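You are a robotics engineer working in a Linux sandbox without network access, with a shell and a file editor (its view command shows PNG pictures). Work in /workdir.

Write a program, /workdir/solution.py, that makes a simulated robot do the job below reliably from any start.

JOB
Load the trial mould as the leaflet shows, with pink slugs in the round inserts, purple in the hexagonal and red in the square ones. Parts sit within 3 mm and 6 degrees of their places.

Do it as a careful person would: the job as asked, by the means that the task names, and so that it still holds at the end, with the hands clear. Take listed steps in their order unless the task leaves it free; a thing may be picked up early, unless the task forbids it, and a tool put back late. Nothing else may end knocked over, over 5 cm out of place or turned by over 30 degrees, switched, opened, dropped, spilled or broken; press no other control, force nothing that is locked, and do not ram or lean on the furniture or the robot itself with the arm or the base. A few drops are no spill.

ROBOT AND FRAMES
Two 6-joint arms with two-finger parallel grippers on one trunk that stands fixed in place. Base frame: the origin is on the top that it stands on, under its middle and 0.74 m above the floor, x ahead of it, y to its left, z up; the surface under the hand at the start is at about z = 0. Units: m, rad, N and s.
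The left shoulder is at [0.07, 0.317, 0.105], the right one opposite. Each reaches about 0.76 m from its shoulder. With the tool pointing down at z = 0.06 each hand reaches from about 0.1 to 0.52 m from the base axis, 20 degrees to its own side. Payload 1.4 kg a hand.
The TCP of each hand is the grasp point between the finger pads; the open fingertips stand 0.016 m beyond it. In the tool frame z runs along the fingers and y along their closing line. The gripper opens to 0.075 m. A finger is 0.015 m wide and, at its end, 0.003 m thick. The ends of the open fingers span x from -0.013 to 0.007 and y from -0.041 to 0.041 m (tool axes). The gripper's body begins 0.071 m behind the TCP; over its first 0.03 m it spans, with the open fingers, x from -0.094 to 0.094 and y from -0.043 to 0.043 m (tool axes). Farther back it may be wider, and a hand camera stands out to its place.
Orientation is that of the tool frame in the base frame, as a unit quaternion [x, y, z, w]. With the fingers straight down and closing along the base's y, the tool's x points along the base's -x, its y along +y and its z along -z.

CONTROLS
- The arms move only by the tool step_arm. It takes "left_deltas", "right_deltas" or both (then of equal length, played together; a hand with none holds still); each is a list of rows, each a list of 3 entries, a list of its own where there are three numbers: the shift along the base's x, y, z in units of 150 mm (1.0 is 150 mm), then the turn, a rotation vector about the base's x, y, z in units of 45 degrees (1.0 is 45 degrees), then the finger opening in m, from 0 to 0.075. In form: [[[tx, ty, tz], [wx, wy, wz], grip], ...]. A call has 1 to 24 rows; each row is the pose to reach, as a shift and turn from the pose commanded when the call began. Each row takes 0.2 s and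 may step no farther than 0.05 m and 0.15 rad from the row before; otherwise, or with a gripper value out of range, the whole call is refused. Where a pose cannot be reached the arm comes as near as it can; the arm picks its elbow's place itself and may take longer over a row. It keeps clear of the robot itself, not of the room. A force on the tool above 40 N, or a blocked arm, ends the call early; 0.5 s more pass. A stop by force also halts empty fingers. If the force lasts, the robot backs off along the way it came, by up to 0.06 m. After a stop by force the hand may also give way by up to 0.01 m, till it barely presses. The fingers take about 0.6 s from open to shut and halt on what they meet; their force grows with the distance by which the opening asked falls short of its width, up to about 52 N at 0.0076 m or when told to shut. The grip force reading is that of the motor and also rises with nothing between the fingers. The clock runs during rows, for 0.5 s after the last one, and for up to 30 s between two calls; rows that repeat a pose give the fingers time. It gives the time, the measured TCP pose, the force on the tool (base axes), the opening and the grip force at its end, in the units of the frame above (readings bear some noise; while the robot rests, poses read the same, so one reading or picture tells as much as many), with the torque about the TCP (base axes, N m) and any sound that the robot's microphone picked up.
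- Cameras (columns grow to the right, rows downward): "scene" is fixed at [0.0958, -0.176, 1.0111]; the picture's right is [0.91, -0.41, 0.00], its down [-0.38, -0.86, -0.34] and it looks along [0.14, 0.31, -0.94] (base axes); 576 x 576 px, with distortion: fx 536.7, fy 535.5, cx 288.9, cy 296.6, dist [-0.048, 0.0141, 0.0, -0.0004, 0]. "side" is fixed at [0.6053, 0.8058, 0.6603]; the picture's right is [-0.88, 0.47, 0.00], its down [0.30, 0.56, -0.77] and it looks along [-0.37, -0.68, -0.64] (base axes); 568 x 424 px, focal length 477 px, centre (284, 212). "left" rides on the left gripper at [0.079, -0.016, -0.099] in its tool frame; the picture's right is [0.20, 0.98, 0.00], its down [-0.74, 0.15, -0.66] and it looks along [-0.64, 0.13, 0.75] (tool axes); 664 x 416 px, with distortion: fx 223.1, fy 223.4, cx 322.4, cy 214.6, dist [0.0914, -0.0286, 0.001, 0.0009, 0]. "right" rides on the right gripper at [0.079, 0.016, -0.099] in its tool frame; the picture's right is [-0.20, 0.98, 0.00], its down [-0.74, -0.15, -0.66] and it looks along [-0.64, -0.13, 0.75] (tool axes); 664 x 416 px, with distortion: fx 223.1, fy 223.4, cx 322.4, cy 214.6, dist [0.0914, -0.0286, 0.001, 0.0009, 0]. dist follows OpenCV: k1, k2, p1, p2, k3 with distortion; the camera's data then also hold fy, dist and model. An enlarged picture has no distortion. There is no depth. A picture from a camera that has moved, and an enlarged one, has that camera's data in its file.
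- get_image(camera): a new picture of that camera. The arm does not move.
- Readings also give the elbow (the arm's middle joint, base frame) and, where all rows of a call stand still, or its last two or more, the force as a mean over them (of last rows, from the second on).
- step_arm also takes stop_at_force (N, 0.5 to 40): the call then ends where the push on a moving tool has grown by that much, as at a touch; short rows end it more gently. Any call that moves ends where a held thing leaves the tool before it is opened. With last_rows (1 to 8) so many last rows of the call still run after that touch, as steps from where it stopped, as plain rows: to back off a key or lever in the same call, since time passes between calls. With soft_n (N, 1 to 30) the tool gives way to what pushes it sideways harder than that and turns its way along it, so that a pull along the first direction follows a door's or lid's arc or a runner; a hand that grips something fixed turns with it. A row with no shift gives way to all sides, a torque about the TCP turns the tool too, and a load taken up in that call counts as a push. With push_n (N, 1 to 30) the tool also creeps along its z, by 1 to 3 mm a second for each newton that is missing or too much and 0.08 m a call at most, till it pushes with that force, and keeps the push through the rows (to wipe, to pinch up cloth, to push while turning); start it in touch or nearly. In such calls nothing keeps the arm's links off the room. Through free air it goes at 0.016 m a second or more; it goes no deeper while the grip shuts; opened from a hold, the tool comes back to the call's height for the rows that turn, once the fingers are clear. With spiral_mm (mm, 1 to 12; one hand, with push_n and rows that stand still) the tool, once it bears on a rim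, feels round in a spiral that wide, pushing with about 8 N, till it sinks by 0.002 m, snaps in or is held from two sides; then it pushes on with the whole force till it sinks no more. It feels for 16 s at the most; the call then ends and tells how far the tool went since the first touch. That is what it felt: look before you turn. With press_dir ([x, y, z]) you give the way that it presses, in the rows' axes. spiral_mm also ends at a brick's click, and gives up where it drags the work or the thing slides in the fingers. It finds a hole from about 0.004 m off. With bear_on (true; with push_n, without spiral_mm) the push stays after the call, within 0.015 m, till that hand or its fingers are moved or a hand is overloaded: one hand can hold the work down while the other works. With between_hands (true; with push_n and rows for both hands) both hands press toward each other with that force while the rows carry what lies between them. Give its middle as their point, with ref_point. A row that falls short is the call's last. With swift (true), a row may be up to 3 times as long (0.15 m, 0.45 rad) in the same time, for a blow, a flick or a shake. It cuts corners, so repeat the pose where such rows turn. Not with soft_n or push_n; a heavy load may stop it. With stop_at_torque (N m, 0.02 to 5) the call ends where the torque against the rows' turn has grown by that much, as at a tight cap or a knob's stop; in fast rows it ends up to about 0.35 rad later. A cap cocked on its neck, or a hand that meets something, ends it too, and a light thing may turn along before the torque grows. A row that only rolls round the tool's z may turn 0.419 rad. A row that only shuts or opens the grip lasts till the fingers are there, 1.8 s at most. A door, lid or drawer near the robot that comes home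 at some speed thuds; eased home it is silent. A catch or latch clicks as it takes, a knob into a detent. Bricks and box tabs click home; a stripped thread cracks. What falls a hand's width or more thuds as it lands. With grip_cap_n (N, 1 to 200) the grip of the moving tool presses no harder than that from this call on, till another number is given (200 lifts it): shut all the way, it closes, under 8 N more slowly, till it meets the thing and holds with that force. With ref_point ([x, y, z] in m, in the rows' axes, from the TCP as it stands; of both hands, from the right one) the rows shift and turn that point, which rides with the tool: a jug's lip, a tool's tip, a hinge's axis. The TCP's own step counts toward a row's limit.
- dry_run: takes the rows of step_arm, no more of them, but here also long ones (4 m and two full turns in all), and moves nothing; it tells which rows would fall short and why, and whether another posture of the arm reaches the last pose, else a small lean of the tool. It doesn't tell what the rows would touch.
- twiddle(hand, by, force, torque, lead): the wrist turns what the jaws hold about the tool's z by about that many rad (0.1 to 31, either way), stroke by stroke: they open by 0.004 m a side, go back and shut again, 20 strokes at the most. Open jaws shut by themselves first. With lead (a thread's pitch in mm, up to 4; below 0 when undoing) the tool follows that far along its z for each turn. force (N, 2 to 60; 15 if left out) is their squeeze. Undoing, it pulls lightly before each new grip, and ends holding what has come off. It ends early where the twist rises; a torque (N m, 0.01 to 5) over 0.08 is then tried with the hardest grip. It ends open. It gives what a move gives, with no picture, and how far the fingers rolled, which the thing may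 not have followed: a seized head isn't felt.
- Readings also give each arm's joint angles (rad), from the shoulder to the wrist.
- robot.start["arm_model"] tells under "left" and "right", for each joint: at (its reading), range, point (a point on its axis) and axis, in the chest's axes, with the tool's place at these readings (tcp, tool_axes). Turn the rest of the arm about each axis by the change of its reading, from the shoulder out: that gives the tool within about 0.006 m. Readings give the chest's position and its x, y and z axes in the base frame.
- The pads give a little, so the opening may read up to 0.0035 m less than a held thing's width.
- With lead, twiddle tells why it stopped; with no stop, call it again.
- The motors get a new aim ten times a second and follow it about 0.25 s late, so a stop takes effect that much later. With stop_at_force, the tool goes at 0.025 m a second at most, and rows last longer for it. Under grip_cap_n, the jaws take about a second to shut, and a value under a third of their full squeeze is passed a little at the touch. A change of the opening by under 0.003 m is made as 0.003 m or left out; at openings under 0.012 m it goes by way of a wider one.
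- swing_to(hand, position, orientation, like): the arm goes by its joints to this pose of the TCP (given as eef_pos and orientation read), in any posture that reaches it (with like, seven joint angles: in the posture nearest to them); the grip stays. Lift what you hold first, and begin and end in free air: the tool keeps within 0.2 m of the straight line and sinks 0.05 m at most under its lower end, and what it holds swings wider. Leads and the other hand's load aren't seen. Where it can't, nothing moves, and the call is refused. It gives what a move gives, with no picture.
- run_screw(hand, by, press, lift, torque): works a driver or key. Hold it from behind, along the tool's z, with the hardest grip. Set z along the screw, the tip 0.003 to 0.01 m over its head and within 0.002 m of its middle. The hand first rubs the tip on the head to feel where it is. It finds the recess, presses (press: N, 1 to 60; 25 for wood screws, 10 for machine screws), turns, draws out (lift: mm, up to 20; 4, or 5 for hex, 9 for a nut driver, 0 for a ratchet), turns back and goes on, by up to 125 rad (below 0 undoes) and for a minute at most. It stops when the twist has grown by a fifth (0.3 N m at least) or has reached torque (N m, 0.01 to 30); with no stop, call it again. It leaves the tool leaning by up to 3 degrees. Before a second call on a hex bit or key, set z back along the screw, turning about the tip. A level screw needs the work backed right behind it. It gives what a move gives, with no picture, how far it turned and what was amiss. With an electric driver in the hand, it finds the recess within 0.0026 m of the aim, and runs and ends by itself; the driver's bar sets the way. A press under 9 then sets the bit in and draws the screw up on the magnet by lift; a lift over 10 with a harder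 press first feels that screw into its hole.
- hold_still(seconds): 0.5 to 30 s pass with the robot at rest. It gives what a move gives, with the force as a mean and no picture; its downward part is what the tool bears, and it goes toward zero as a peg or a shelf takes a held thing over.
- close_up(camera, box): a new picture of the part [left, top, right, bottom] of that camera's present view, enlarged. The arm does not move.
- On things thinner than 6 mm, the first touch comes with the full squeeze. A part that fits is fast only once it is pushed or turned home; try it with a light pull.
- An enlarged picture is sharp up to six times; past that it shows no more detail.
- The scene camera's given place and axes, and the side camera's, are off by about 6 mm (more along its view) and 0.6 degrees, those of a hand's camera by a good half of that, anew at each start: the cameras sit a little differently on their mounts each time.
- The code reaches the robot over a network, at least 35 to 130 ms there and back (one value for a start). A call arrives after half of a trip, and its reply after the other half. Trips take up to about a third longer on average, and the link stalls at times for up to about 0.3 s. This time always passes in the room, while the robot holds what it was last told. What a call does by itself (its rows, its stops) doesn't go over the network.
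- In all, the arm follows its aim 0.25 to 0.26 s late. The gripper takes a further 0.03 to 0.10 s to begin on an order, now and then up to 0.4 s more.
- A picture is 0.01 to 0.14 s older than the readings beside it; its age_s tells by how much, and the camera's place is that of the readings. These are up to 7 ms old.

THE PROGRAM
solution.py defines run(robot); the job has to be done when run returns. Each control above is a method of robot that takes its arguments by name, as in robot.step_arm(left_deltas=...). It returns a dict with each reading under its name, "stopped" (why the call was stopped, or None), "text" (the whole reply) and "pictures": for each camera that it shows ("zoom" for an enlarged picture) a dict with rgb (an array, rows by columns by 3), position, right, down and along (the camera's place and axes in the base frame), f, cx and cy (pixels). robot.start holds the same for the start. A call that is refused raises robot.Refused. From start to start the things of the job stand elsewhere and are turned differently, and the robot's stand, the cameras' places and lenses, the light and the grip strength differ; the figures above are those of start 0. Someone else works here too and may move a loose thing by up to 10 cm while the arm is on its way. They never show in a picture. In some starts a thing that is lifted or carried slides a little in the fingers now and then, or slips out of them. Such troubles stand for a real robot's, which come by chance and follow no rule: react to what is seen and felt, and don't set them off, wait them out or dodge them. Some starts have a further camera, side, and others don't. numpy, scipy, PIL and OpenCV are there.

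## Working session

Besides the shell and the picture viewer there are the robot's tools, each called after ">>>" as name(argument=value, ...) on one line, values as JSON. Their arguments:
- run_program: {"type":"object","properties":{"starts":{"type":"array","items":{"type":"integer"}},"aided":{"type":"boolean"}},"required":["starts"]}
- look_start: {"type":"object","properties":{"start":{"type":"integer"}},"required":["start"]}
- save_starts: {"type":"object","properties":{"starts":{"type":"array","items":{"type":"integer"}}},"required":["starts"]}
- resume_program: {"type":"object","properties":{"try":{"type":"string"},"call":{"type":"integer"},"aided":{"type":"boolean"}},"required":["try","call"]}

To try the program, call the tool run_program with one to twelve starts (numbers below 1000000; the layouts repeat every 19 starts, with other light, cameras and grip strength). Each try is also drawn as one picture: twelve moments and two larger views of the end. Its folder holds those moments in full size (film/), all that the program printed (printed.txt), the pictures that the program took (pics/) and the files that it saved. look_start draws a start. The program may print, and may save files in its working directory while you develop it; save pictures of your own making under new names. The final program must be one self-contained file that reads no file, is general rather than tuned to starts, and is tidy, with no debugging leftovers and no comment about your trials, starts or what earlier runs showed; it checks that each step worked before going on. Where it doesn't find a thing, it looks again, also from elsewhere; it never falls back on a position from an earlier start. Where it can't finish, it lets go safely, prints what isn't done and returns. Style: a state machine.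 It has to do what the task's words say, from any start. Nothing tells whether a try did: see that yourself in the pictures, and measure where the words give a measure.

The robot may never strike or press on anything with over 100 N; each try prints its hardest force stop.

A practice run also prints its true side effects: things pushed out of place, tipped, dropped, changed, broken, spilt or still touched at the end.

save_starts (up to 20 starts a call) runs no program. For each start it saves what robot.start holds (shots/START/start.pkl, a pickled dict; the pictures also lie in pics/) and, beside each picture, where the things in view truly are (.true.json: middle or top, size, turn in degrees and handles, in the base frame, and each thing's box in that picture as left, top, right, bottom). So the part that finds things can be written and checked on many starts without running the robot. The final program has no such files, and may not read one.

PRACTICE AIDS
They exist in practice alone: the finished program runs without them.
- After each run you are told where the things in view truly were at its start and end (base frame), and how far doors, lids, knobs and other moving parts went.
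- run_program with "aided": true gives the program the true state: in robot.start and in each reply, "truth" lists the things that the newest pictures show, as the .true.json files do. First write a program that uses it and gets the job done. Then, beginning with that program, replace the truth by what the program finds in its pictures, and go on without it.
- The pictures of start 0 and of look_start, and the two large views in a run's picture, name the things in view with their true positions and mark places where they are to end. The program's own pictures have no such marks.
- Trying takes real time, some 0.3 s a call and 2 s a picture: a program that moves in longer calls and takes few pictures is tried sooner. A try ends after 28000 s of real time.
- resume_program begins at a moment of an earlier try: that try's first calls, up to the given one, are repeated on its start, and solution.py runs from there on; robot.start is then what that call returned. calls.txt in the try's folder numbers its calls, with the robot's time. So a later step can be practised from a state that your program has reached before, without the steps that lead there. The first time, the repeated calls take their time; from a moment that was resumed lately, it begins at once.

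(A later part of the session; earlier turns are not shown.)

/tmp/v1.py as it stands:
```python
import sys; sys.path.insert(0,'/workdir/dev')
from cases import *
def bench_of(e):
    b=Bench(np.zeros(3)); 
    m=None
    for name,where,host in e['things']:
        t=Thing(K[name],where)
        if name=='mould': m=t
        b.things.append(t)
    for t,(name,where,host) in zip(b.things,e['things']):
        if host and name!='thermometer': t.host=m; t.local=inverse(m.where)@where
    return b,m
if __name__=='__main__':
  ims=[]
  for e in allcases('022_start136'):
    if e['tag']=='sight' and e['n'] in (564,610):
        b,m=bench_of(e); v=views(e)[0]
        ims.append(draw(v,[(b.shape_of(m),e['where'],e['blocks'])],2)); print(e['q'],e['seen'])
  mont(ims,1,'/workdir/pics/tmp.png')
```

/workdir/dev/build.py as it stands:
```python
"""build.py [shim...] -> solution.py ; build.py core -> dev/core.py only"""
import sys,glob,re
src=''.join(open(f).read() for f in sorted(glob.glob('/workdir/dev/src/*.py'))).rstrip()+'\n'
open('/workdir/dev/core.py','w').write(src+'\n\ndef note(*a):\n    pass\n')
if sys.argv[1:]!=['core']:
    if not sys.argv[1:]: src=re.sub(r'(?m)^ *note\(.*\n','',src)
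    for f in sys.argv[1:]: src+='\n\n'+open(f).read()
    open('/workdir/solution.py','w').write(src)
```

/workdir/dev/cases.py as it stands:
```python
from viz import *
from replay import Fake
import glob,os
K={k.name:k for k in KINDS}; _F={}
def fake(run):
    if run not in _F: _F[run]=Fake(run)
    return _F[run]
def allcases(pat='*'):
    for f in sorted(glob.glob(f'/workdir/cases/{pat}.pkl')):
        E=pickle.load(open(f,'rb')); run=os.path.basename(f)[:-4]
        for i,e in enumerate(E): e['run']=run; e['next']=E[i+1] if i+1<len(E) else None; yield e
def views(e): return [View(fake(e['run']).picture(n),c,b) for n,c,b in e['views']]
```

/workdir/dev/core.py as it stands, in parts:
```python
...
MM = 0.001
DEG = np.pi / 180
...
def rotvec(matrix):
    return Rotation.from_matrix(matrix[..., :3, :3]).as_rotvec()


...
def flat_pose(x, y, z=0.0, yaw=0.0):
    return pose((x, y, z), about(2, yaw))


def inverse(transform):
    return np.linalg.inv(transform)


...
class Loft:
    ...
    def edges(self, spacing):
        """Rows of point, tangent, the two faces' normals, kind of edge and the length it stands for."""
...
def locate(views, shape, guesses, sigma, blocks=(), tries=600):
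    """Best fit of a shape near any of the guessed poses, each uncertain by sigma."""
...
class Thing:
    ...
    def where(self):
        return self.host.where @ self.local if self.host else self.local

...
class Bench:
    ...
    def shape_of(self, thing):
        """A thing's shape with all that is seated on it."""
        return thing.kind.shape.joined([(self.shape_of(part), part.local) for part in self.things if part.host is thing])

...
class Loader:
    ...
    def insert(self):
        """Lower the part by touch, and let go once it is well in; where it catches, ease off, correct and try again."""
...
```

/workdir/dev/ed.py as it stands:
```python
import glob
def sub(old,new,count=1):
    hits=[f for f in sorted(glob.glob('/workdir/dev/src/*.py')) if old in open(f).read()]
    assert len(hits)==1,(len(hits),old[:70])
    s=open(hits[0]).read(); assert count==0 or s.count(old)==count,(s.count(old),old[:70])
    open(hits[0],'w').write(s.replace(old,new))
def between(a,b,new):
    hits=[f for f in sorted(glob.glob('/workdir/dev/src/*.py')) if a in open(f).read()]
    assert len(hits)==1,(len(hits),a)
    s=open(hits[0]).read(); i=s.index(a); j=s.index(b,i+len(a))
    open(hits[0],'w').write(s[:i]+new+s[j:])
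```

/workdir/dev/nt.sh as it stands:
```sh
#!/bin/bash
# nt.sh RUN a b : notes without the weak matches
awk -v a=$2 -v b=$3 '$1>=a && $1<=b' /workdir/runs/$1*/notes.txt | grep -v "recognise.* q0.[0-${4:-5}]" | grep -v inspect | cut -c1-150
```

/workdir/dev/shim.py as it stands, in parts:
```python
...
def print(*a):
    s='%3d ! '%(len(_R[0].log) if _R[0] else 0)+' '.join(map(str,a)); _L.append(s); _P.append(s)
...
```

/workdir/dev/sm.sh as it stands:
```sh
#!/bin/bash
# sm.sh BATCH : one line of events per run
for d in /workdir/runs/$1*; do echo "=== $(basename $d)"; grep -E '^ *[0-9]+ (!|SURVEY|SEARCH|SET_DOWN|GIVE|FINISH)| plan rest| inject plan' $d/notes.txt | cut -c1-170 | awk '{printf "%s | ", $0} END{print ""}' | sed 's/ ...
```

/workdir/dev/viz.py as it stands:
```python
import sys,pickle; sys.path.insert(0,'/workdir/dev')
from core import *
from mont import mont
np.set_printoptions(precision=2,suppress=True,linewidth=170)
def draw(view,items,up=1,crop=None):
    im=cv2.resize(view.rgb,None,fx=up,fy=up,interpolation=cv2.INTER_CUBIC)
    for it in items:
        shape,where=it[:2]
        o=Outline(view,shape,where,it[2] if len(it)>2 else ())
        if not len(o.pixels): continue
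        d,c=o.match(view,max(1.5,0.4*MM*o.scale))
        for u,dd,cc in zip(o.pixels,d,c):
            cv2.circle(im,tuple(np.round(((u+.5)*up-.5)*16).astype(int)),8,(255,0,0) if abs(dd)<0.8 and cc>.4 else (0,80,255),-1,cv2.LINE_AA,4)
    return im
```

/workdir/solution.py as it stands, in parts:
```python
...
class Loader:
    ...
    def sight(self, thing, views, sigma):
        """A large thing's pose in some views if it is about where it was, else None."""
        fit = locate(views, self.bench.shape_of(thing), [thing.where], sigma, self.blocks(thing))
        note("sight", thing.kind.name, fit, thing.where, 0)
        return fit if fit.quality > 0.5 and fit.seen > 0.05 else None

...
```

```bash
cd /workdir && ls cases && cat > /tmp/v2.py <<'E'
import sys; sys.path.insert(0,'/workdir/dev'); sys.path.insert(0,'/tmp')
from cases import *
from v1 import bench_of
from copy import copy
for e in allcases('*'):
    if e['tag']=='sight' and e['part']=='lid' and e['state']=='align':
        b,m=bench_of(e); V=views(e); s=b.shape_of(m)
        s2=copy(s); s2.edges=s.edges[s.edges[:,2]>0.5*MM]
        out=[]
        for sh in (s,s2):
            f=locate(V,sh,e['guesses'],e['sigma'],e['blocks'])
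            out.append('q%.2f s%.2f d(%5.1f %5.1f %5.2f)'%(f.quality,f.seen,*(f.where[:2,3]-e['guesses'][0][:2,3])/MM,rotvec(f.where@inverse(e['guesses'][0]))[2]/DEG))
            qs=[]
            for sh_ in ((40,0,0),(0,40,0),(-30,30,.1),(20,-15,-.1)):
                g=e['guesses'][0]@flat_pose(sh_[0]*MM,sh_[1]*MM,0,sh_[2]); f=locate(V,sh,[g],e['sigma'],e['blocks']); qs.append('%.2f'%f.quality)
            out.append(' '.join(qs))
        print(e['run'],e['n'],' | '.join(out))
E
python /tmp/v2.py
```

```text
012_start100.pkl
012_start101.pkl
012_start102.pkl
012_start103.pkl
012_start104.pkl
012_start110.pkl
013_start101.pkl
014_start100.pkl
014_start102.pkl
014_start104.pkl
014_start110.pkl
022_start136.pkl
014_start100 527 q0.69 s0.11 d(  1.9  -1.1 -0.24) | 0.48 0.00 0.00 0.16 | q0.81 s0.07 d(  1.0  -0.7 -0.14) | 0.46 0.00 0.00 0.18
014_start100 529 q0.69 s0.10 d(  1.3   0.7  0.08) | 0.42 0.00 0.19 0.15 | q0.78 s0.06 d( -0.4  -0.1 -0.05) | 0.37 0.00 0.18 0.19
014_start100 533 q0.73 s0.10 d( -0.8  -1.5 -0.16) | 0.48 0.00 0.28 0.16 | q0.84 s0.06 d( -1.6  -1.2 -0.20) | 0.40 0.00 0.28 0.18
014_start100 535 q0.70 s0.10 d(  0.0  -1.1 -0.20) | 0.45 0.00 0.24 0.14 | q0.84 s0.06 d( -0.6   0.5 -0.32) | 0.41 0.00 0.18 0.09
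014_start100 540 q0.75 s0.10 d( -0.1   0.1 -0.09) | 0.47 0.00 0.28 0.14 | q0.84 s0.06 d( -0.7   0.4 -0.14) | 0.42 0.00 0.28 0.16
014_start100 542 q0.68 s0.09 d(  0.7   0.1  0.15) | 0.43 0.00 0.22 0.08 | q0.78 s0.06 d(  0.2   0.5  0.08) | 0.39 0.00 0.19 0.15
014_start102 521 q0.68 s0.10 d(  1.8   0.1 -0.15) | 0.43 0.00 0.00 0.14 | q0.53 s0.06 d( -0.1   1.2  0.89) | 0.23 0.00 0.00 0.14
014_start102 523 q0.81 s0.08 d( -0.3   0.4  0.13) | 0.41 0.00 0.22 0.11 | q0.81 s0.06 d( -0.3   0.4  0.11) | 0.31 0.00 0.30 0.11
014_start104 614 q0.71 s0.11 d(  1.5  -2.3 -0.47) | 0.46 0.00 0.00 0.13 | q0.87 s0.07 d(  0.6  -1.1 -0.21) | 0.44 0.00 0.00 0.12
014_start104 616 q0.72 s0.11 d(  0.8  -0.0  0.09) | 0.43 0.00 0.00 0.12 | q0.86 s0.07 d(  0.1   0.4  0.06) | 0.38 0.00 0.00 0.12
014_start110 468 q0.67 s0.10 d(  2.7   2.1 -0.35) | 0.65 0.00 0.00 0.29 | q0.88 s0.06 d(  2.6   1.1 -0.27) | 0.58 0.00 0.00 0.24
014_start110 470 q0.89 s0.09 d( -0.9  -0.4  0.14) | 0.55 0.00 0.00 0.35 | q0.90 s0.05 d( -0.8  -0.3  0.21) | 0.42 0.00 0.00 0.25
022_start136 564 q0.44 s0.08 d(  2.2  -0.9 -0.35) | 0.20 0.00 0.00 0.11 | q0.54 s0.05 d(  0.0  -0.4  0.96) | 0.23 0.00 0.00 0.11
022_start136 608 q0.51 s0.08 d(  2.0  -2.0 -0.57) | 0.27 0.00 0.00 0.12 | q0.67 s0.05 d( -0.0  -1.3  0.52) | 0.29 0.00 0.00 0.12
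022_start136 610 q0.50 s0.08 d( -0.2  -0.2 -0.05) | 0.32 0.00 0.09 0.09 | q0.63 s0.05 d( -2.3   0.7  0.98) | 0.24 0.00 0.09 0.09
022_start136 654 q0.51 s0.08 d(  2.0  -0.9 -0.32) | 0.35 0.00 0.00 0.10 | q0.64 s0.05 d( -0.0  -0.0  0.72) | 0.31 0.00 0.00 0.10
022_start136 656 q0.49 s0.09 d(  0.2  -0.7 -0.18) | 0.17 0.00 0.10 0.08 | q0.59 s0.05 d( -1.9   0.1  0.83) | 0.07 0.00 0.10 0.09
022_start136 702 q0.51 s0.09 d(  2.3  -1.4 -0.37) | 0.34 0.00 0.00 0.10 | q0.62 s0.05 d(  0.3  -0.5  0.60) | 0.30 0.00 0.00 0.10
022_start136 704 q0.51 s0.09 d(  0.0  -0.0  0.05) | 0.33 0.00 0.09 0.10 | q0.63 s0.05 d( -1.9   0.7  1.01) | 0.27 0.00 0.09 0.09
```

```bash
cd /workdir && python - <<'E'
import sys; sys.path.insert(0,'dev')
from ed import *
sub('return fit if fit.quality > 0.5 and fit.seen > 0.05 else None','return fit if fit.quality > min(0.3 + fit.seen, 0.5) and fit.seen > 0.03 else None')
E
python dev/build.py dev/shim.py && grep -n "0.3 + fit.seen" solution.py
```

```text
1397:        return fit if fit.quality > min(0.3 + fit.seen, 0.5) and fit.seen > 0.03 else None
```

>>> run_program(starts=[300,301,302,303,304,305,306,307,308,309,310,311], aided=true)

```text
start 300: the program ran to its end; ended at 697 s after 551 calls; force stops 0; side effects: none; picture: runs/023_start300/film.png
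truly, at the start (base frame, m): mould base middle [0.281, 0.412, 0.014], turned -78.0 degrees; round insert middle [0.154, 0.511, 0.014], turned -89.0 degrees; silicone slug middle [0.156, 0.122, 0.015], turned -88.0 degrees; hexagonal insert middle [0.335, 0.711, 0.014], turned -64.0 degrees; round insert middle [0.308, 0.65, 0.014], turned -116.0 degrees; silicone slug middle [0.205, 0.178, 0.015], turned -88.0 degrees; silicone slug middle [0.153, 0.23, 0.015], turned -88.0 degrees; square insert middle [0.371, 0.655, 0.014], turned -93.0 degrees; silicone slug middle [0.206, 0.124, 0.015], turned -88.0 degrees; square insert middle [0.176, 0.61, 0.014], turned -100.0 degrees; silicone slug middle [0.155, 0.176, 0.015], turned -88.0 degrees; guide pin middle [0.486, 0.709, 0.041], turned -103.0 degrees; hexagonal insert middle [0.313, 0.562, 0.014], turned -91.0 degrees; guide pin middle [0.475, 0.662, 0.041], turned -103.0 degrees; guide pin middle [0.463, 0.615, 0.041], turned -103.0 degrees; guide pin middle [0.452, 0.568, 0.041], turned -103.0 degrees
truly, at the end (base frame, m): mould base middle [0.281, 0.412, 0.014], turned -78.0 degrees; round insert middle [0.299, 0.467, 0.028], turned -122.0 degrees; silicone slug middle [0.244, 0.456, 0.041], turned 16.0 degrees; hexagonal insert middle [0.309, 0.417, 0.028], turned -78.0 degrees; round insert middle [0.244, 0.455, 0.028], turned -108.0 degrees; silicone slug middle [0.309, 0.418, 0.041], turned -31.0 degrees; silicone slug middle [0.253, 0.405, 0.041], turned -17.0 degrees; square insert middle [0.319, 0.368, 0.028], turned -168.0 degrees; silicone slug middle [0.32, 0.368, 0.041], turned -29.0 degrees; square insert middle [0.264, 0.357, 0.028], turned -168.0 degrees; silicone slug middle [0.265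, 0.356, 0.041], turned -60.0 degrees; guide pin middle [0.348, 0.338, 0.041], turned -120.0 degrees; hexagonal insert middle [0.254, 0.406, 0.028], turned -138.0 degrees; guide pin middle [0.313, 0.506, 0.041], turned -109.0 degrees; guide pin middle [0.215, 0.486, 0.041], turned -101.0 degrees; guide pin middle [0.25, 0.318, 0.041], turned -89.0 degrees
551 calls, 1149 s, 0 remarks

start 301: the program ran to its end; ended at 766 s after 621 calls; force stops 0; side effects: none; picture: runs/023_start301/film.png
truly, at the start (base frame, m): mould base middle [0.288, -0.304, 0.014], turned -87.0 degrees; round insert middle [0.212, -0.137, 0.014], turned -60.0 degrees; silicone slug middle [0.222, -0.631, 0.015], turned -73.0 degrees; hexagonal insert middle [0.349, -0.02, 0.014], turned -112.0 degrees; round insert middle [0.383, -0.099, 0.014], turned -90.0 degrees; silicone slug middle [0.254, -0.564, 0.015], turned -73.0 degrees; silicone slug middle [0.19, -0.527, 0.015], turned -73.0 degrees; square insert middle [0.314, -0.079, 0.014], turned -57.0 degrees; silicone slug middle [0.27, -0.616, 0.015], turned -73.0 degrees; square insert middle [0.146, -0.193, 0.014], turned -75.0 degrees; silicone slug middle [0.206, -0.579, 0.015], turned -73.0 degrees; guide pin middle [0.472, 0.03, 0.041], turned -95.0 degrees; hexagonal insert middle [0.272, -0.148, 0.014], turned -77.0 degrees; guide pin middle [0.467, -0.018, 0.041], turned -95.0 degrees; guide pin middle [0.463, -0.066, 0.041], turned -95.0 degrees; guide pin middle [0.459, -0.114, 0.041], turned -95.0 degrees
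truly, at the end (base frame, m): mould base middle [0.288, -0.304, 0.014], turned -87.0 degrees; round insert middle [0.258, -0.256, 0.028], turned -98.0 degrees; silicone slug middle [0.257, -0.255, 0.041], turned 9.0 degrees; hexagonal insert middle [0.316, -0.303, 0.028], turned -147.0 degrees; round insert middle [0.313, -0.253, 0.028], turned -107.0 degrees; silicone slug middle [0.316, -0.303, 0.041], turned -10.0 degrees; silicone slug middle [0.259, -0.306, 0.041], turned -9.0 degrees; square insert middle [0.319, -0.352, 0.028], turned -87.0 degrees; silicone slug middle [0.263, -0.356, 0.041], turned -22.0 degrees; square insert middle [0.263, -0.355, 0.028], turned -87.0 degrees; silicone slug middle [0.319, -0.352, 0.041], turned 5.0 degrees; guide pin middle [0.343, -0.387, 0.041], turned -90.0 degrees; hexagonal insert middle [0.26, -0.306, 0.028], turned -87.0 degrees; guide pin middle [0.333, -0.216, 0.041], turned -120.0 degrees; guide pin middle [0.243, -0.393, 0.041], turned -71.0 degrees; silicone slug middle [0.313, -0.254, 0.041], turned -9.0 degrees
621 calls, 1304 s, 1 remarks
188 ! CHECK: the square insert is not in its place

start 302: the program ran to its end; ended at 732 s after 671 calls; force stops 0; side effects: none; picture: runs/023_start302/film.png
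truly, at the start (base frame, m): mould base middle [0.264, -0.281, 0.014], turned -86.0 degrees; round insert middle [0.142, -0.189, 0.014], turned -107.0 degrees; silicone slug middle [0.2, -0.592, 0.015], turned -65.0 degrees; hexagonal insert middle [0.145, -0.016, 0.014], turned -79.0 degrees; round insert middle [0.231, -0.111, 0.014], turned -58.0 degrees; silicone slug middle [0.223, -0.522, 0.015], turned -65.0 degrees; silicone slug middle [0.155, -0.494, 0.015], turned -65.0 degrees; square insert middle [0.363, -0.064, 0.014], turned -92.0 degrees; silicone slug middle [0.246, -0.571, 0.015], turned -65.0 degrees; square insert middle [0.307, -0.053, 0.014], turned -127.0 degrees; silicone slug middle [0.178, -0.543, 0.015], turned -65.0 degrees; guide pin middle [0.501, -0.032, 0.041], turned -90.0 degrees; hexagonal insert middle [0.292, -0.114, 0.014], turned -62.0 degrees; guide pin middle [0.501, -0.08, 0.041], turned -90.0 degrees; guide pin middle [0.501, -0.128, 0.041], turned -90.0 degrees; guide pin middle [0.501, -0.176, 0.041], turned -90.0 degrees
truly, at the end (base frame, m): mould base middle [0.264, -0.281, 0.014], turned -86.0 degrees; silicone slug middle [0.288, -0.228, 0.041], turned 13.0 degrees; hexagonal insert middle [0.236, -0.283, 0.028], turned -146.0 degrees; round insert middle [0.289, -0.229, 0.028], turned -90.0 degrees; silicone slug middle [0.292, -0.279, 0.041], turned -3.0 degrees; silicone slug middle [0.236, -0.283, 0.041], turned 0.0 degrees; square insert middle [0.296, -0.329, 0.028], turned -86.0 degrees; silicone slug middle [0.296, -0.329, 0.041], turned -16.0 degrees; square insert middle [0.24, -0.333, 0.028], turned -176.0 degrees; silicone slug middle [0.24, -0.332, 0.041], turned -32.0 degrees; guide pin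 middle [0.308, -0.191, 0.041], turned -56.0 degrees; hexagonal insert middle [0.292, -0.278, 0.028], turned -86.0 degrees; guide pin middle [0.32, -0.363, 0.041], turned -84.0 degrees; guide pin middle [0.22, -0.37, 0.041], turned -70.0 degrees; silicone slug middle [0.233, -0.233, 0.041], turned 16.0 degrees; top plate middle [0.264, -0.28, 0.07], turned -86.0 degrees
671 calls, 1320 s, 1 remarks
364 ! PICK: the pink slug is not where it was

start 303: the program ran to its end; ended at 698 s after 617 calls; force stops 0; side effects: none; picture: runs/023_start303/film.png
truly, at the start (base frame, m): mould base middle [0.245, -0.35, 0.014], turned -89.0 degrees; round insert middle [0.211, -0.202, 0.014], turned -112.0 degrees; silicone slug middle [0.111, -0.639, 0.015], turned -103.0 degrees; hexagonal insert middle [0.171, -0.027, 0.014], turned -36.0 degrees; round insert middle [0.302, -0.027, 0.014], turned -103.0 degrees; silicone slug middle [0.172, -0.598, 0.015], turned -103.0 degrees; silicone slug middle [0.135, -0.534, 0.015], turned -103.0 degrees; square insert middle [0.277, -0.135, 0.014], turned -66.0 degrees; silicone slug middle [0.159, -0.651, 0.015], turned -103.0 degrees; square insert middle [0.16, -0.103, 0.014], turned -117.0 degrees; silicone slug middle [0.123, -0.587, 0.015], turned -103.0 degrees; guide pin middle [0.406, -0.136, 0.041], turned -77.0 degrees; hexagonal insert middle [0.335, -0.162, 0.014], turned -97.0 degrees; guide pin middle [0.417, -0.183, 0.041], turned -77.0 degrees; guide pin middle [0.427, -0.23, 0.041], turned -77.0 degrees; guide pin middle [0.438, -0.277, 0.041], turned -77.0 degrees
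truly, at the end (base frame, m): mould base middle [0.245, -0.35, 0.014], turned -89.0 degrees; round insert middle [0.217, -0.3, 0.028], turned -142.0 degrees; silicone slug middle [0.272, -0.299, 0.041], turned -24.0 degrees; hexagonal insert middle [0.217, -0.35, 0.028], turned -149.0 degrees; round insert middle [0.272, -0.299, 0.028], turned -148.0 degrees; silicone slug middle [0.272, -0.349, 0.041], turned -56.0 degrees; silicone slug middle [0.218, -0.351, 0.041], turned -73.0 degrees; square insert middle [0.274, -0.399, 0.028], turned -90.0 degrees; silicone slug middle [0.274, -0.4, 0.041], turned -55.0 degrees; square insert middle [0.218, -0.4, 0.028], turned -179.0 degrees; silicone slug middle [0.219, -0.4, 0.041], turned -61.0 degrees; guide pin middle [0.197, -0.437, 0.041], turned -136.0 degrees; hexagonal insert middle [0.273, -0.349, 0.028], turned -89.0 degrees; guide pin middle [0.294, -0.263, 0.041], turned -94.0 degrees; guide pin middle [0.194, -0.264, 0.041], turned -120.0 degrees; guide pin middle [0.297, -0.435, 0.041], turned -99.0 degrees
617 calls, 1259 s, 0 remarks

start 304: the program ran to its end; ended at 1471 s after 861 calls; force stops 0; side effects: none; picture: runs/023_start304/film.png
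truly, at the start (base frame, m): mould base middle [0.304, 0.218, 0.014], turned -87.0 degrees; round insert middle [0.139, 0.253, 0.014], turned -104.0 degrees; silicone slug middle [0.205, -0.109, 0.015], turned -121.0 degrees; hexagonal insert middle [0.283, 0.517, 0.014], turned -56.0 degrees; round insert middle [0.22, 0.415, 0.014], turned -70.0 degrees; silicone slug middle [0.276, -0.089, 0.015], turned -121.0 degrees; silicone slug middle [0.261, -0.016, 0.015], turned -121.0 degrees; square insert middle [0.324, 0.446, 0.014], turned -72.0 degrees; silicone slug middle [0.248, -0.135, 0.015], turned -121.0 degrees; square insert middle [0.176, 0.347, 0.014], turned -82.0 degrees; silicone slug middle [0.233, -0.062, 0.015], turned -121.0 degrees; guide pin middle [0.462, 0.448, 0.041], turned -92.0 degrees; hexagonal insert middle [0.198, 0.229, 0.014], turned -120.0 degrees; guide pin middle [0.46, 0.4, 0.041], turned -92.0 degrees; guide pin middle [0.458, 0.352, 0.041], turned -92.0 degrees; guide pin middle [0.456, 0.304, 0.041], turned -92.0 degrees
truly, at the end (base frame, m): mould base middle [0.304, 0.218, 0.014], turned -87.0 degrees; round insert middle [0.33, 0.27, 0.028], turned 41.0 degrees; silicone slug middle [0.205, -0.109, 0.015], turned -121.0 degrees; hexagonal insert middle [0.333, 0.22, 0.028], turned -87.0 degrees; round insert middle [0.274, 0.267, 0.028], turned -105.0 degrees; silicone slug middle [0.276, -0.089, 0.015], turned -121.0 degrees; silicone slug middle [0.261, -0.016, 0.015], turned -121.0 degrees; square insert middle [0.335, 0.17, 0.028], turned -87.0 degrees; silicone slug middle [0.248, -0.135, 0.015], turned -121.0 degrees; square insert middle [0.141, 0.293, 0.014], turned -82.0 degrees; silicone slug middle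 [0.233, -0.062, 0.015], turned -121.0 degrees; guide pin middle [0.462, 0.448, 0.041], turned -92.0 degrees; hexagonal insert middle [0.277, 0.217, 0.028], turned -147.0 degrees; guide pin middle [0.46, 0.4, 0.041], turned -92.0 degrees; guide pin middle [0.458, 0.352, 0.041], turned -92.0 degrees; guide pin middle [0.456, 0.304, 0.041], turned -92.0 degrees
861 calls, 2513 s, 21 remarks
182 ! PICK: the square insert is not where it was
241 ! SET_DOWN: there is no place to set the round insert down
242 ! RECOVER: the arm stopped: the pose is out of reach
253 ! REVIEW: the mould is not to be seen
860 ! Not done: 4 x guide pin
860 ! Not done: 1 x lid
860 ! Not done: 1 x thermometer

start 305: the program ran to its end; ended at 679 s after 582 calls; force stops 0; side effects: none; picture: runs/023_start305/film.png
truly, at the start (base frame, m): mould base middle [0.245, -0.332, 0.014], turned -92.0 degrees; round insert middle [0.25, -0.136, 0.014], turned -75.0 degrees; silicone slug middle [0.104, -0.648, 0.015], turned -91.0 degrees; hexagonal insert middle [0.168, -0.084, 0.014], turned -62.0 degrees; round insert middle [0.268, -0.028, 0.014], turned -100.0 degrees; silicone slug middle [0.155, -0.595, 0.015], turned -91.0 degrees; silicone slug middle [0.107, -0.54, 0.015], turned -91.0 degrees; square insert middle [0.135, -0.236, 0.014], turned -73.0 degrees; silicone slug middle [0.154, -0.649, 0.015], turned -91.0 degrees; square insert middle [0.13, -0.158, 0.014], turned -122.0 degrees; silicone slug middle [0.105, -0.594, 0.015], turned -91.0 degrees; guide pin middle [0.418, -0.101, 0.041], turned -94.0 degrees; hexagonal insert middle [0.248, -0.188, 0.014], turned -93.0 degrees; guide pin middle [0.415, -0.148, 0.041], turned -94.0 degrees; guide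 pin middle [0.411, -0.196, 0.041], turned -94.0 degrees; guide pin middle [0.408, -0.244, 0.041], turned -94.0 degrees
truly, at the end (base frame, m): mould base middle [0.245, -0.332, 0.014], turned -92.0 degrees; round insert middle [0.219, -0.282, 0.028], turned -137.0 degrees; silicone slug middle [0.275, -0.282, 0.041], turned -19.0 degrees; hexagonal insert middle [0.273, -0.333, 0.028], turned -152.0 degrees; round insert middle [0.274, -0.283, 0.028], turned -154.0 degrees; silicone slug middle [0.272, -0.332, 0.041], turned -22.0 degrees; silicone slug middle [0.217, -0.333, 0.041], turned -62.0 degrees; square insert middle [0.216, -0.382, 0.028], turned 179.0 degrees; silicone slug middle [0.272, -0.384, 0.041], turned -40.0 degrees; square insert middle [0.272, -0.383, 0.028], turned 88.0 degrees; silicone slug middle [0.216, -0.382, 0.041], turned -63.0 degrees; guide pin middle [0.297, -0.248, 0.041], turned -80.0 degrees; hexagonal insert middle [0.217, -0.332, 0.028], turned 148.0 degrees; guide pin middle [0.293, -0.42, 0.041], turned -113.0 degrees; guide pin middle [0.192, -0.417, 0.041], turned -167.0 degrees; guide pin middle [0.197, -0.245, 0.041], turned -124.0 degrees
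582 calls, 1195 s, 0 remarks

start 306: the program ran to its end; ended at 673 s after 586 calls; force stops 0; side effects: none; picture: runs/023_start306/film.png
truly, at the start (base frame, m): mould base middle [0.224, -0.355, 0.014], turned -94.0 degrees; round insert middle [0.211, -0.136, 0.014], turned -92.0 degrees; silicone slug middle [0.16, -0.642, 0.015], turned -96.0 degrees; hexagonal insert middle [0.169, -0.016, 0.014], turned -53.0 degrees; round insert middle [0.29, -0.044, 0.014], turned -113.0 degrees; silicone slug middle [0.215, -0.593, 0.015], turned -96.0 degrees; silicone slug middle [0.171, -0.534, 0.015], turned -96.0 degrees; square insert middle [0.274, -0.109, 0.014], turned -103.0 degrees; silicone slug middle [0.21, -0.647, 0.015], turned -96.0 degrees; square insert middle [0.147, -0.134, 0.014], turned -74.0 degrees; silicone slug middle [0.166, -0.588, 0.015], turned -96.0 degrees; guide pin middle [0.38, -0.139, 0.041], turned -68.0 degrees; hexagonal insert middle [0.27, -0.212, 0.014], turned -108.0 degrees; guide pin middle [0.397, -0.183, 0.041], turned -68.0 degrees; guide pin middle [0.415, -0.228, 0.041], turned -68.0 degrees; guide pin middle [0.433, -0.273, 0.041], turned -68.0 degrees
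truly, at the end (base frame, m): mould base middle [0.224, -0.355, 0.014], turned -94.0 degrees; round insert middle [0.199, -0.304, 0.028], turned -170.0 degrees; silicone slug middle [0.256, -0.307, 0.041], turned -27.0 degrees; hexagonal insert middle [0.252, -0.358, 0.028], turned -154.0 degrees; round insert middle [0.255, -0.307, 0.028], turned -161.0 degrees; square insert middle [0.248, -0.407, 0.028], turned 176.0 degrees; square insert middle [0.192, -0.403, 0.028], turned 176.0 degrees; guide pin middle [0.167, -0.437, 0.041], turned -179.0 degrees; hexagonal insert middle [0.196, -0.353, 0.028], turned 146.0 degrees; guide pin middle [0.18, -0.266, 0.041], turned -130.0 degrees; guide pin middle [0.267, -0.445, 0.041], turned -121.0 degrees; guide pin middle [0.28, -0.273, 0.041], turned -69.0 degrees; top plate middle [0.224, -0.355, 0.07], turned -94.0 degrees; dial thermometer middle [0.224, -0.355, 0.084], turned -160.0 degrees; raw silicone box middle [0.625, 0.15, 0.08], turned -88.0 degrees; pin block middle [0.417, -0.232, 0.014], turned -68.0 degrees
586 calls, 1268 s, 0 remarks

start 307: the program ran to its end; ended at 903 s after 720 calls; force stops 0; side effects: none; picture: runs/023_start307/film.png
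truly, at the start (base frame, m): mould base middle [0.213, -0.347, 0.014], turned -77.0 degrees; round insert middle [0.113, -0.199, 0.014], turned -78.0 degrees; silicone slug middle [0.158, -0.634, 0.015], turned -101.0 degrees; hexagonal insert middle [0.12, -0.056, 0.014], turned -76.0 degrees; round insert middle [0.182, -0.124, 0.014], turned -128.0 degrees; silicone slug middle [0.217, -0.591, 0.015], turned -101.0 degrees; silicone slug middle [0.179, -0.528, 0.015], turned -101.0 degrees; square insert middle [0.339, -0.115, 0.014], turned -56.0 degrees; silicone slug middle [0.207, -0.644, 0.015], turned -101.0 degrees; square insert middle [0.25, -0.107, 0.014], turned -123.0 degrees; silicone slug middle [0.168, -0.581, 0.015], turned -101.0 degrees; guide pin middle [0.448, -0.028, 0.041], turned -100.0 degrees; hexagonal insert middle [0.32, -0.201, 0.014], turned -94.0 degrees; guide pin middle [0.439, -0.075, 0.041], turned -100.0 degrees; guide pin middle [0.431, -0.123, 0.041], turned -100.0 degrees; guide pin middle [0.422, -0.17, 0.041], turned -100.0 degrees
truly, at the end (base frame, m): mould base middle [0.213, -0.347, 0.014], turned -77.0 degrees; silicone slug middle [0.229, -0.292, 0.041], turned -44.0 degrees; hexagonal insert middle [0.186, -0.353, 0.028], turned 164.0 degrees; round insert middle [0.229, -0.292, 0.028], turned 163.0 degrees; silicone slug middle [0.24, -0.341, 0.041], turned -63.0 degrees; silicone slug middle [0.186, -0.354, 0.041], turned -89.0 degrees; square insert middle [0.252, -0.39, 0.028], turned -77.0 degrees; silicone slug middle [0.251, -0.389, 0.041], turned -75.0 degrees; silicone slug middle [0.197, -0.402, 0.041], turned -59.0 degrees; guide pin middle [0.242, -0.252, 0.041], turned -117.0 degrees; hexagonal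 insert middle [0.241, -0.341, 0.028], turned -77.0 degrees; guide pin middle [0.185, -0.442, 0.041], turned -151.0 degrees; guide pin middle [0.282, -0.419, 0.041], turned -117.0 degrees; guide pin middle [0.145, -0.275, 0.041], turned 108.0 degrees; silicone slug middle [0.175, -0.305, 0.041], turned -90.0 degrees; top plate middle [0.213, -0.347, 0.07], turned -77.0 degrees
720 calls, 1549 s, 2 remarks
213 ! CARRY: the square insert has left the fingers
530 ! PICK: the guide pin has left the fingers

start 308: the program ran to its end; ended at 674 s after 639 calls; force stops 0; side effects: none; picture: runs/023_start308/film.png
truly, at the start (base frame, m): mould base middle [0.246, -0.359, 0.014], turned -89.0 degrees; round insert middle [0.2, -0.196, 0.014], turned -66.0 degrees; silicone slug middle [0.189, -0.66, 0.015], turned -78.0 degrees; hexagonal insert middle [0.099, -0.116, 0.014], turned -47.0 degrees; round insert middle [0.273, -0.054, 0.014], turned -87.0 degrees; silicone slug middle [0.227, -0.597, 0.015], turned -78.0 degrees; silicone slug middle [0.166, -0.555, 0.015], turned -78.0 degrees; square insert middle [0.253, -0.118, 0.014], turned -95.0 degrees; silicone slug middle [0.238, -0.65, 0.015], turned -78.0 degrees; square insert middle [0.141, -0.209, 0.014], turned -75.0 degrees; silicone slug middle [0.178, -0.608, 0.015], turned -78.0 degrees; guide pin middle [0.381, -0.106, 0.041], turned -70.0 degrees; hexagonal insert middle [0.295, -0.178, 0.014], turned -94.0 degrees; guide pin middle [0.397, -0.151, 0.041], turned -70.0 degrees; guide pin middle [0.414, -0.196, 0.041], turned -70.0 degrees; guide pin middle [0.43, -0.241, 0.041], turned -70.0 degrees
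truly, at the end (base frame, m): mould base middle [0.246, -0.359, 0.014], turned -89.0 degrees; round insert middle [0.218, -0.31, 0.028], turned -108.0 degrees; silicone slug middle [0.273, -0.308, 0.041], turned 5.0 degrees; hexagonal insert middle [0.218, -0.359, 0.028], turned 151.0 degrees; round insert middle [0.274, -0.309, 0.028], turned -134.0 degrees; silicone slug middle [0.274, -0.36, 0.041], turned -35.0 degrees; silicone slug middle [0.218, -0.36, 0.041], turned -52.0 degrees; square insert middle [0.275, -0.408, 0.028], turned -89.0 degrees; silicone slug middle [0.274, -0.409, 0.041], turned -50.0 degrees; square insert middle [0.219, -0.409, 0.028], turned -179.0 degrees; silicone slug middle [0.219, -0.41, 0.041], turned -51.0 degrees; guide pin middle [0.197, -0.446, 0.041], turned -131.0 degrees; hexagonal insert middle [0.274, -0.358, 0.028], turned -90.0 degrees; guide pin middle [0.195, -0.274, 0.041], turned -114.0 degrees; guide pin middle [0.297, -0.444, 0.041], turned -114.0 degrees; guide pin middle [0.295, -0.272, 0.041], turned -69.0 degrees
639 calls, 1267 s, 1 remarks
319 ! PICK: the pink slug is not where it was

start 309: the program ran to its end; ended at 684 s after 569 calls; force stops 0; side effects: none; picture: runs/023_start309/film.png
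truly, at the start (base frame, m): mould base middle [0.217, -0.353, 0.014], turned -107.0 degrees; round insert middle [0.199, -0.19, 0.014], turned -103.0 degrees; silicone slug middle [0.137, -0.665, 0.015], turned -111.0 degrees; hexagonal insert middle [0.191, -0.051, 0.014], turned -46.0 degrees; round insert middle [0.267, -0.055, 0.014], turned -85.0 degrees; silicone slug middle [0.203, -0.633, 0.015], turned -111.0 degrees; silicone slug middle [0.176, -0.564, 0.015], turned -111.0 degrees; square insert middle [0.282, -0.133, 0.014], turned -79.0 degrees; silicone slug middle [0.184, -0.683, 0.015], turned -111.0 degrees; square insert middle [0.109, -0.163, 0.014], turned -82.0 degrees; silicone slug middle [0.156, -0.615, 0.015], turned -111.0 degrees; guide pin middle [0.453, -0.171, 0.041], turned -106.0 degrees; hexagonal insert middle [0.278, -0.19, 0.014], turned -83.0 degrees; guide pin middle [0.439, -0.217, 0.041], turned -106.0 degrees; guide pin middle [0.425, -0.263, 0.041], turned -106.0 degrees; guide pin middle [0.412, -0.309, 0.041], turned -106.0 degrees
truly, at the end (base frame, m): mould base middle [0.217, -0.353, 0.014], turned -107.0 degrees; round insert middle [0.205, -0.296, 0.028], turned -149.0 degrees; silicone slug middle [0.259, -0.312, 0.041], turned -37.0 degrees; hexagonal insert middle [0.244, -0.361, 0.028], turned -107.0 degrees; round insert middle [0.258, -0.313, 0.028], turned -140.0 degrees; silicone slug middle [0.243, -0.361, 0.041], turned -68.0 degrees; silicone slug middle [0.191, -0.346, 0.041], turned -110.0 degrees; square insert middle [0.229, -0.408, 0.028], turned -107.0 degrees; silicone slug middle [0.23, -0.409, 0.041], turned -73.0 degrees; square insert middle [0.176, -0.392, 0.028], turned 163.0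 degrees; silicone slug middle [0.175, -0.393, 0.041], turned -111.0 degrees; guide pin middle [0.24, -0.449, 0.041], turned -149.0 degrees; hexagonal insert middle [0.19, -0.345, 0.028], turned -167.0 degrees; guide pin middle [0.289, -0.285, 0.041], turned -117.0 degrees; guide pin middle [0.144, -0.42, 0.041], turned 151.0 degrees; guide pin middle [0.194, -0.256, 0.041], turned -135.0 degrees
569 calls, 1175 s, 0 remarks

start 310: the program ran to its end; ended at 879 s after 716 calls; force stops 0; side effects: none; picture: runs/023_start310/film.png
truly, at the start (base frame, m): mould base middle [0.23, -0.365, 0.014], turned -91.0 degrees; round insert middle [0.197, -0.141, 0.014], turned -100.0 degrees; silicone slug middle [0.167, -0.644, 0.015], turned -115.0 degrees; hexagonal insert middle [0.067, -0.105, 0.014], turned -103.0 degrees; round insert middle [0.263, -0.056, 0.014], turned -104.0 degrees; silicone slug middle [0.235, -0.616, 0.015], turned -115.0 degrees; silicone slug middle [0.212, -0.546, 0.015], turned -115.0 degrees; square insert middle [0.305, -0.129, 0.014], turned -52.0 degrees; silicone slug middle [0.212, -0.665, 0.015], turned -115.0 degrees; square insert middle [0.123, -0.098, 0.014], turned -124.0 degrees; silicone slug middle [0.189, -0.595, 0.015], turned -115.0 degrees; guide pin middle [0.442, -0.009, 0.041], turned -101.0 degrees; hexagonal insert middle [0.401, -0.32, 0.014], turned -61.0 degrees; guide pin middle [0.433, -0.056, 0.041], turned -101.0 degrees; guide pin middle [0.424, -0.103, 0.041], turned -101.0 degrees; guide pin middle [0.415, -0.15, 0.041], turned -101.0 degrees
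truly, at the end (base frame, m): mould base middle [0.23, -0.365, 0.014], turned -91.0 degrees; round insert middle [0.203, -0.315, 0.028], turned 156.0 degrees; silicone slug middle [0.259, -0.316, 0.041], turned -43.0 degrees; hexagonal insert middle [0.202, -0.365, 0.028], turned 89.0 degrees; round insert middle [0.258, -0.316, 0.028], turned -173.0 degrees; silicone slug middle [0.257, -0.366, 0.041], turned -74.0 degrees; silicone slug middle [0.201, -0.365, 0.041], turned -119.0 degrees; square insert middle [0.257, -0.416, 0.028], turned -91.0 degrees; silicone slug middle [0.258, -0.416, 0.041], turned -84.0 degrees; square insert middle [0.201, -0.415, 0.028], turned 179.0 degrees; silicone slug middle [0.2, -0.414, 0.041], turned -89.0 degrees; guide pin middle [0.278, -0.452, 0.041], turned 170.0 degrees; hexagonal insert middle [0.258, -0.366, 0.028], turned -31.0 degrees; guide pin middle [0.281, -0.28, 0.041], turned -136.0 degrees; guide pin middle [0.178, -0.451, 0.041], turned 77.0 degrees; guide pin middle [0.181, -0.278, 0.041], turned -90.0 degrees
716 calls, 1518 s, 3 remarks
188 ! PICK: the square insert has left the fingers
244 ! CARRY: the square insert has left the fingers
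283 ! PICK: the square insert has left the fingers

start 311: the program ran to its end; ended at 722 s after 617 calls; force stops 0; side effects: none; picture: runs/023_start311/film.png
truly, at the start (base frame, m): mould base middle [0.281, -0.307, 0.014], turned -83.0 degrees; round insert middle [0.163, -0.257, 0.014], turned -80.0 degrees; silicone slug middle [0.191, -0.585, 0.015], turned -107.0 degrees; hexagonal insert middle [0.13, -0.049, 0.014], turned -47.0 degrees; round insert middle [0.453, 0.01, 0.014], turned -104.0 degrees; silicone slug middle [0.254, -0.548, 0.015], turned -107.0 degrees; silicone slug middle [0.222, -0.482, 0.015], turned -107.0 degrees; square insert middle [0.365, -0.069, 0.014], turned -50.0 degrees; silicone slug middle [0.239, -0.599, 0.015], turned -107.0 degrees; square insert middle [0.195, -0.075, 0.014], turned -117.0 degrees; silicone slug middle [0.206, -0.533, 0.015], turned -107.0 degrees; guide pin middle [0.467, -0.096, 0.041], turned -93.0 degrees; hexagonal insert middle [0.269, -0.12, 0.014], turned -119.0 degrees; guide pin middle [0.464, -0.144, 0.041], turned -93.0 degrees; guide pin middle [0.462, -0.192, 0.041], turned -93.0 degrees; guide pin middle [0.459, -0.24, 0.041], turned -93.0 degrees
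truly, at the end (base frame, m): mould base middle [0.281, -0.307, 0.014], turned -83.0 degrees; round insert middle [0.247, -0.26, 0.028], turned -45.0 degrees; silicone slug middle [0.303, -0.255, 0.041], turned -24.0 degrees; hexagonal insert middle [0.253, -0.31, 0.028], turned -143.0 degrees; round insert middle [0.303, -0.254, 0.028], turned -138.0 degrees; silicone slug middle [0.252, -0.31, 0.041], turned -85.0 degrees; square insert middle [0.314, -0.353, 0.028], turned -83.0 degrees; silicone slug middle [0.313, -0.352, 0.041], turned -32.0 degrees; square insert middle [0.259, -0.359, 0.028], turned -173.0 degrees; silicone slug middle [0.258, -0.359, 0.041], turned -85.0 degrees; guide pin middle [0.321, -0.216, 0.041], turned -106.0 degrees; hexagonal insert middle [0.308, -0.303, 0.028], turned -143.0 degrees; guide pin middle [0.34, -0.386, 0.041], turned -70.0 degrees; guide pin middle [0.241, -0.398, 0.041], turned 28.0 degrees; guide pin middle [0.221, -0.227, 0.041], turned -124.0 degrees; top plate middle [0.28, -0.306, 0.07], turned -84.0 degrees
617 calls, 1268 s, 0 remarks
```

```bash
cd /workdir; dev/sm.sh 023 2600; dev/nt.sh 023_start304 170 330
```

```text
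=== 023_start300
 26 SURVEY t=33 | 550 FINISH thermometer t=1145 | 
=== 023_start301
 26 SURVEY t=53 | 188 ! CHECK: the square insert is not in its place | 320 SET_DOWN pink slug t=850 | 620 FINISH thermometer t=1302 | 
=== 023_start302
 26 SURVEY t=44 | 364 ! PICK: the pink slug is not where it was | 385 SEARCH pink slug t=875 | 442 SURVEY t=952 | 670 FINISH thermometer t=1317 | 
=== 023_start303
 26 SURVEY t=44 | 616 FINISH thermometer t=1256 | 
=== 023_start304
 26 SURVEY t=51 | 182 ! PICK: the square insert is not where it was | 198 SEARCH square insert t=608 | 229 SET_DOWN round insert t=766 | 241 ! SET_DOWN: there is no place to set the round insert down | 242 ! RECOVER: the arm stopped: the pose is out of reach | 253 ! REVIEW: the mould is not to be seen | 272 SET_DOWN round insert t=799 | 317 plan restings 50 77.3 21.0736 | 318 ! PICK: the arm stopped: stopped in row 14 (left hand): the arm was blocked (arm near the robot's body); the commanded pose is now the measured one | 332 SEARCH square insert t=887 | 342 ! CHOOSE: the fingers cannot get at any of the parts | 355 SURVEY t=938 | 442 ! CHOOSE: the fingers cannot get at any of the parts | 455 SEARCH square insert t=1267 | 464 ! CHOOSE: the fingers cannot get at any of the parts | 477 SURVEY t=1301 | 529 ! CHOOSE: the fingers cannot get at any of the parts | 543 SEARCH square insert t=1423 | 557 ! CHOOSE: the fingers cannot get at any of the parts | 570 SURVEY t=1458 | 648 SEARCH square insert t=1676 | 662 ! CHOOSE: the fingers cannot get at any of the parts | 675 SURVEY t=1706 | 724 ! CHOOSE: the fingers cannot get at any of the parts | 737 SEARCH square insert t=1783 | 746 ! CHOOSE: the fingers cannot get at any of the parts | 759 SURVEY t=1816 | 840 SEARCH square insert t=2463 | 847 ! CHOOSE: the fingers cannot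 get at any of the parts | 860 GIVE_UP square insert t=2511 | 860 FINISH square insert t=2511 | 860 ! Not done: 1 x square insert | 860 ! Not done: 2 x pink slug | 860 ! Not done: 2 x purple slug | 860 ! Not done: 2 x red slug | 860 ! Not done: 4 x guide pin | 860 ! Not done: 1 x lid | 860 ! Not done: 1 x thermometer | 
=== 023_start305
 26 SURVEY t=46 | 581 FINISH thermometer t=1192 | 
=== 023_start306
 26 SURVEY t=33 | 585 FINISH thermometer t=1266 | 
=== 023_start307
 26 SURVEY t=41 | 213 ! CARRY: the square insert has left the fingers | 231 SEARCH square insert t=683 | 530 ! PICK: the guide pin has left the fingers | 557 SEARCH guide pin t=1309 | 719 FINISH thermometer t=1547 | 
=== 023_start308
 26 SURVEY t=40 | 319 ! PICK: the pink slug is not where it was | 343 SEARCH pink slug t=847 | 638 FINISH thermometer t=1265 | 
=== 023_start309
 26 SURVEY t=52 | 568 FINISH thermometer t=1172 | 
=== 023_start310
 26 SURVEY t=56 | 188 ! PICK: the square insert has left the fingers | 206 SEARCH square insert t=588 | 244 ! CARRY: the square insert has left the fingers | 261 SEARCH square insert t=779 | 283 ! PICK: the square insert has left the fingers | 300 SEARCH square insert t=918 | 715 FINISH thermometer t=1516 | 
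=== 023_start311
 32 SURVEY t=71 | 616 FINISH thermometer t=1266 | 
171  hold hexagonal insert q0.81 s0.72 c0.00 at(294 218 33.6|0.3) d(-0.0 0.0 -0.1|0.2 0.0)
171  sight mould q0.81 s0.73 c0.00 at(321 219 0.0|0.2) d(0.1 -0.0 0.0|0.2 -0.0)
171  miss 1.3394
172 INSERT hexagonal insert t=511
173  left 0.7673 1.0182 0.9063
175 CHECK hexagonal insert t=514
176  check hexagonal insert q0.80 s0.69 c0.00 at(293 218 14.8|0.4) d(-0.1 0.2 0.9|0.5 0.2)
176 CHOOSE  t=515
178  plan seatings 0 5.0 5.1057
178 PICK square insert t=516
180  pick square insert q0.92 s0.88 c0.95 at(191 350 0.3|0.2) d(1.7 2.6 -0.5|0.3 0.2)
182  pick square insert q0.11 s0.36 c0.00 at(182 366 24.8|86.2) d(-9.5 16.0 24.5|86.2 -28.8)
182 ! PICK: the square insert is not where it was
182 RECOVER square insert t=587
183 REVIEW  t=591
187  sight mould q0.75 s0.87 c0.00 at(320 219 -0.0|0.3) d(-1.2 -0.3 -0.0|0.3 -0.1)
196  sight mould q0.75 s0.86 c0.00 at(321 221 -0.1|0.0) d(0.6 1.8 -0.1|0.3 0.4)
198 CHOOSE  t=608
198 SEARCH square insert t=608
203  recognise square insert q0.89 s0.61 c1.00 at(159 280 7.6|91.8)
203  echoes 0.0
203 CHOOSE  t=709
206  plan seatings 0 30.0 29.9857
206 PICK round insert t=716
208  pick round insert q0.73 s0.78 c0.99 at(155 256 -0.0|0.2) d(-1.0 2.3 -1.0|0.2 -0.0)
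210  pick round insert q0.76 s0.78 c0.96 at(157 252 1.1|10.2) d(2.0 -4.8 1.1|10.4 5.3)
214  plan seatings 0 40.0 29.8947
217  pick round insert q0.75 s0.79 c0.99 at(157 254 0.5|7.2) d(-0.1 2.5 -0.5|3.9 4.3)
219  pick round insert q0.80 s0.78 c0.96 at(157 254 0.8|6.8) d(-0.0 0.4 0.3|0.8 1.1)
222  grip round insert 0.0313
223 CARRY round insert t=753
224  hold round insert q0.82 s0.67 c0.00 at(181 223 62.3|16.0) d(-0.3 -0.7 1.4|1.3 -2.9)
229 SET_DOWN round insert t=766
241 ! SET_DOWN: there is no place to set the round insert down
241 RECOVER round insert t=773
242 ! RECOVER: the arm stopped: the pose is out of reach
242 RECOVER round insert t=774
243 REVIEW  t=775
253 ! REVIEW: the mould is not to be seen
253 RECOVER round insert t=778
254 REVIEW  t=779
257  sight mould q0.74 s0.77 c0.00 at(320 219 -0.1|0.2) d(-0.3 -1.4 -0.1|0.2 -0.2)
265  sight mould q0.74 s0.76 c0.00 at(320 220 0.2|0.1) d(-0.3 0.7 0.3|0.3 0.4)
270  sight mould q0.76 s0.69 c0.00 at(319 219 -0.2|0.0) d(-0.6 -0.6 -0.4|0.1 -0.6)
272 CARRY round insert t=799
272 SET_DOWN round insert t=799
280 CHECK round insert t=816
281  check round insert q0.68 s0.82 c0.00 at(134 537 2.7|6.4) d(2.9 1.7 -1.3|6.2 -1.1)
281 CHOOSE  t=823
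283  plan seatings 0 10.0 15.2823
283 PICK round insert t=825
286  pick round insert q0.89 s0.89 c0.74 at(135 535 1.4|0.3) d(0.5 -1.8 -1.3|6.1 -0.7)
288  pick round insert q0.84 s0.86 c0.71 at(134 535 0.9|0.0) d(-0.9 0.2 -0.5|0.3 -0.3)
290  grip round insert 0.0316
291 CARRY round insert t=841
292  hold round insert q0.93 s0.67 c0.00 at(135 536 87.5|0.4) d(1.1 -0.8 0.4|0.5 -0.5)
294 ALIGN round insert t=846
296  hold round insert q0.90 s0.67 c0.00 at(344 270 88.4|0.3) d(0.0 0.0 -0.0|0.0 -0.5)
296  sight mould q0.75 s0.70 c0.00 at(322 220 -0.2|0.1) d(2.3 0.2 -0.2|0.1 0.3)
296  miss 17.0501
299  hold round insert q0.91 s0.67 c0.00 at(348 271 34.2|0.5) d(-0.2 0.0 0.1|0.0 -0.7)
299  sight mould q0.78 s0.66 c0.00 at(322 220 -0.2|0.1) d(0.1 0.3 -0.2|0.1 0.1)
299  miss 1.605
300 INSERT round insert t=855
301  left 1.2219 1.1993 1.8292
303 CHECK round insert t=858
304  check round insert q0.90 s0.66 c0.00 at(346 270 14.6|0.3) d(-0.7 -1.2 0.9|0.3 -0.7)
304 CHOOSE  t=859
317  plan restings 50 77.3 21.0736
317 PICK square insert t=870
318 ! PICK: the arm stopped: stopped in row 14 (left hand): the arm was blocked (arm near the robot's body); the commanded pose is now the measured on
318 RECOVER square insert t=872
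319 REVIEW  t=873
322  sight mould q0.75 s0.89 c0.00 at(320 220 -0.1|0.2) d(-1.4 0.4 -0.1|0.2 -0.3)
```

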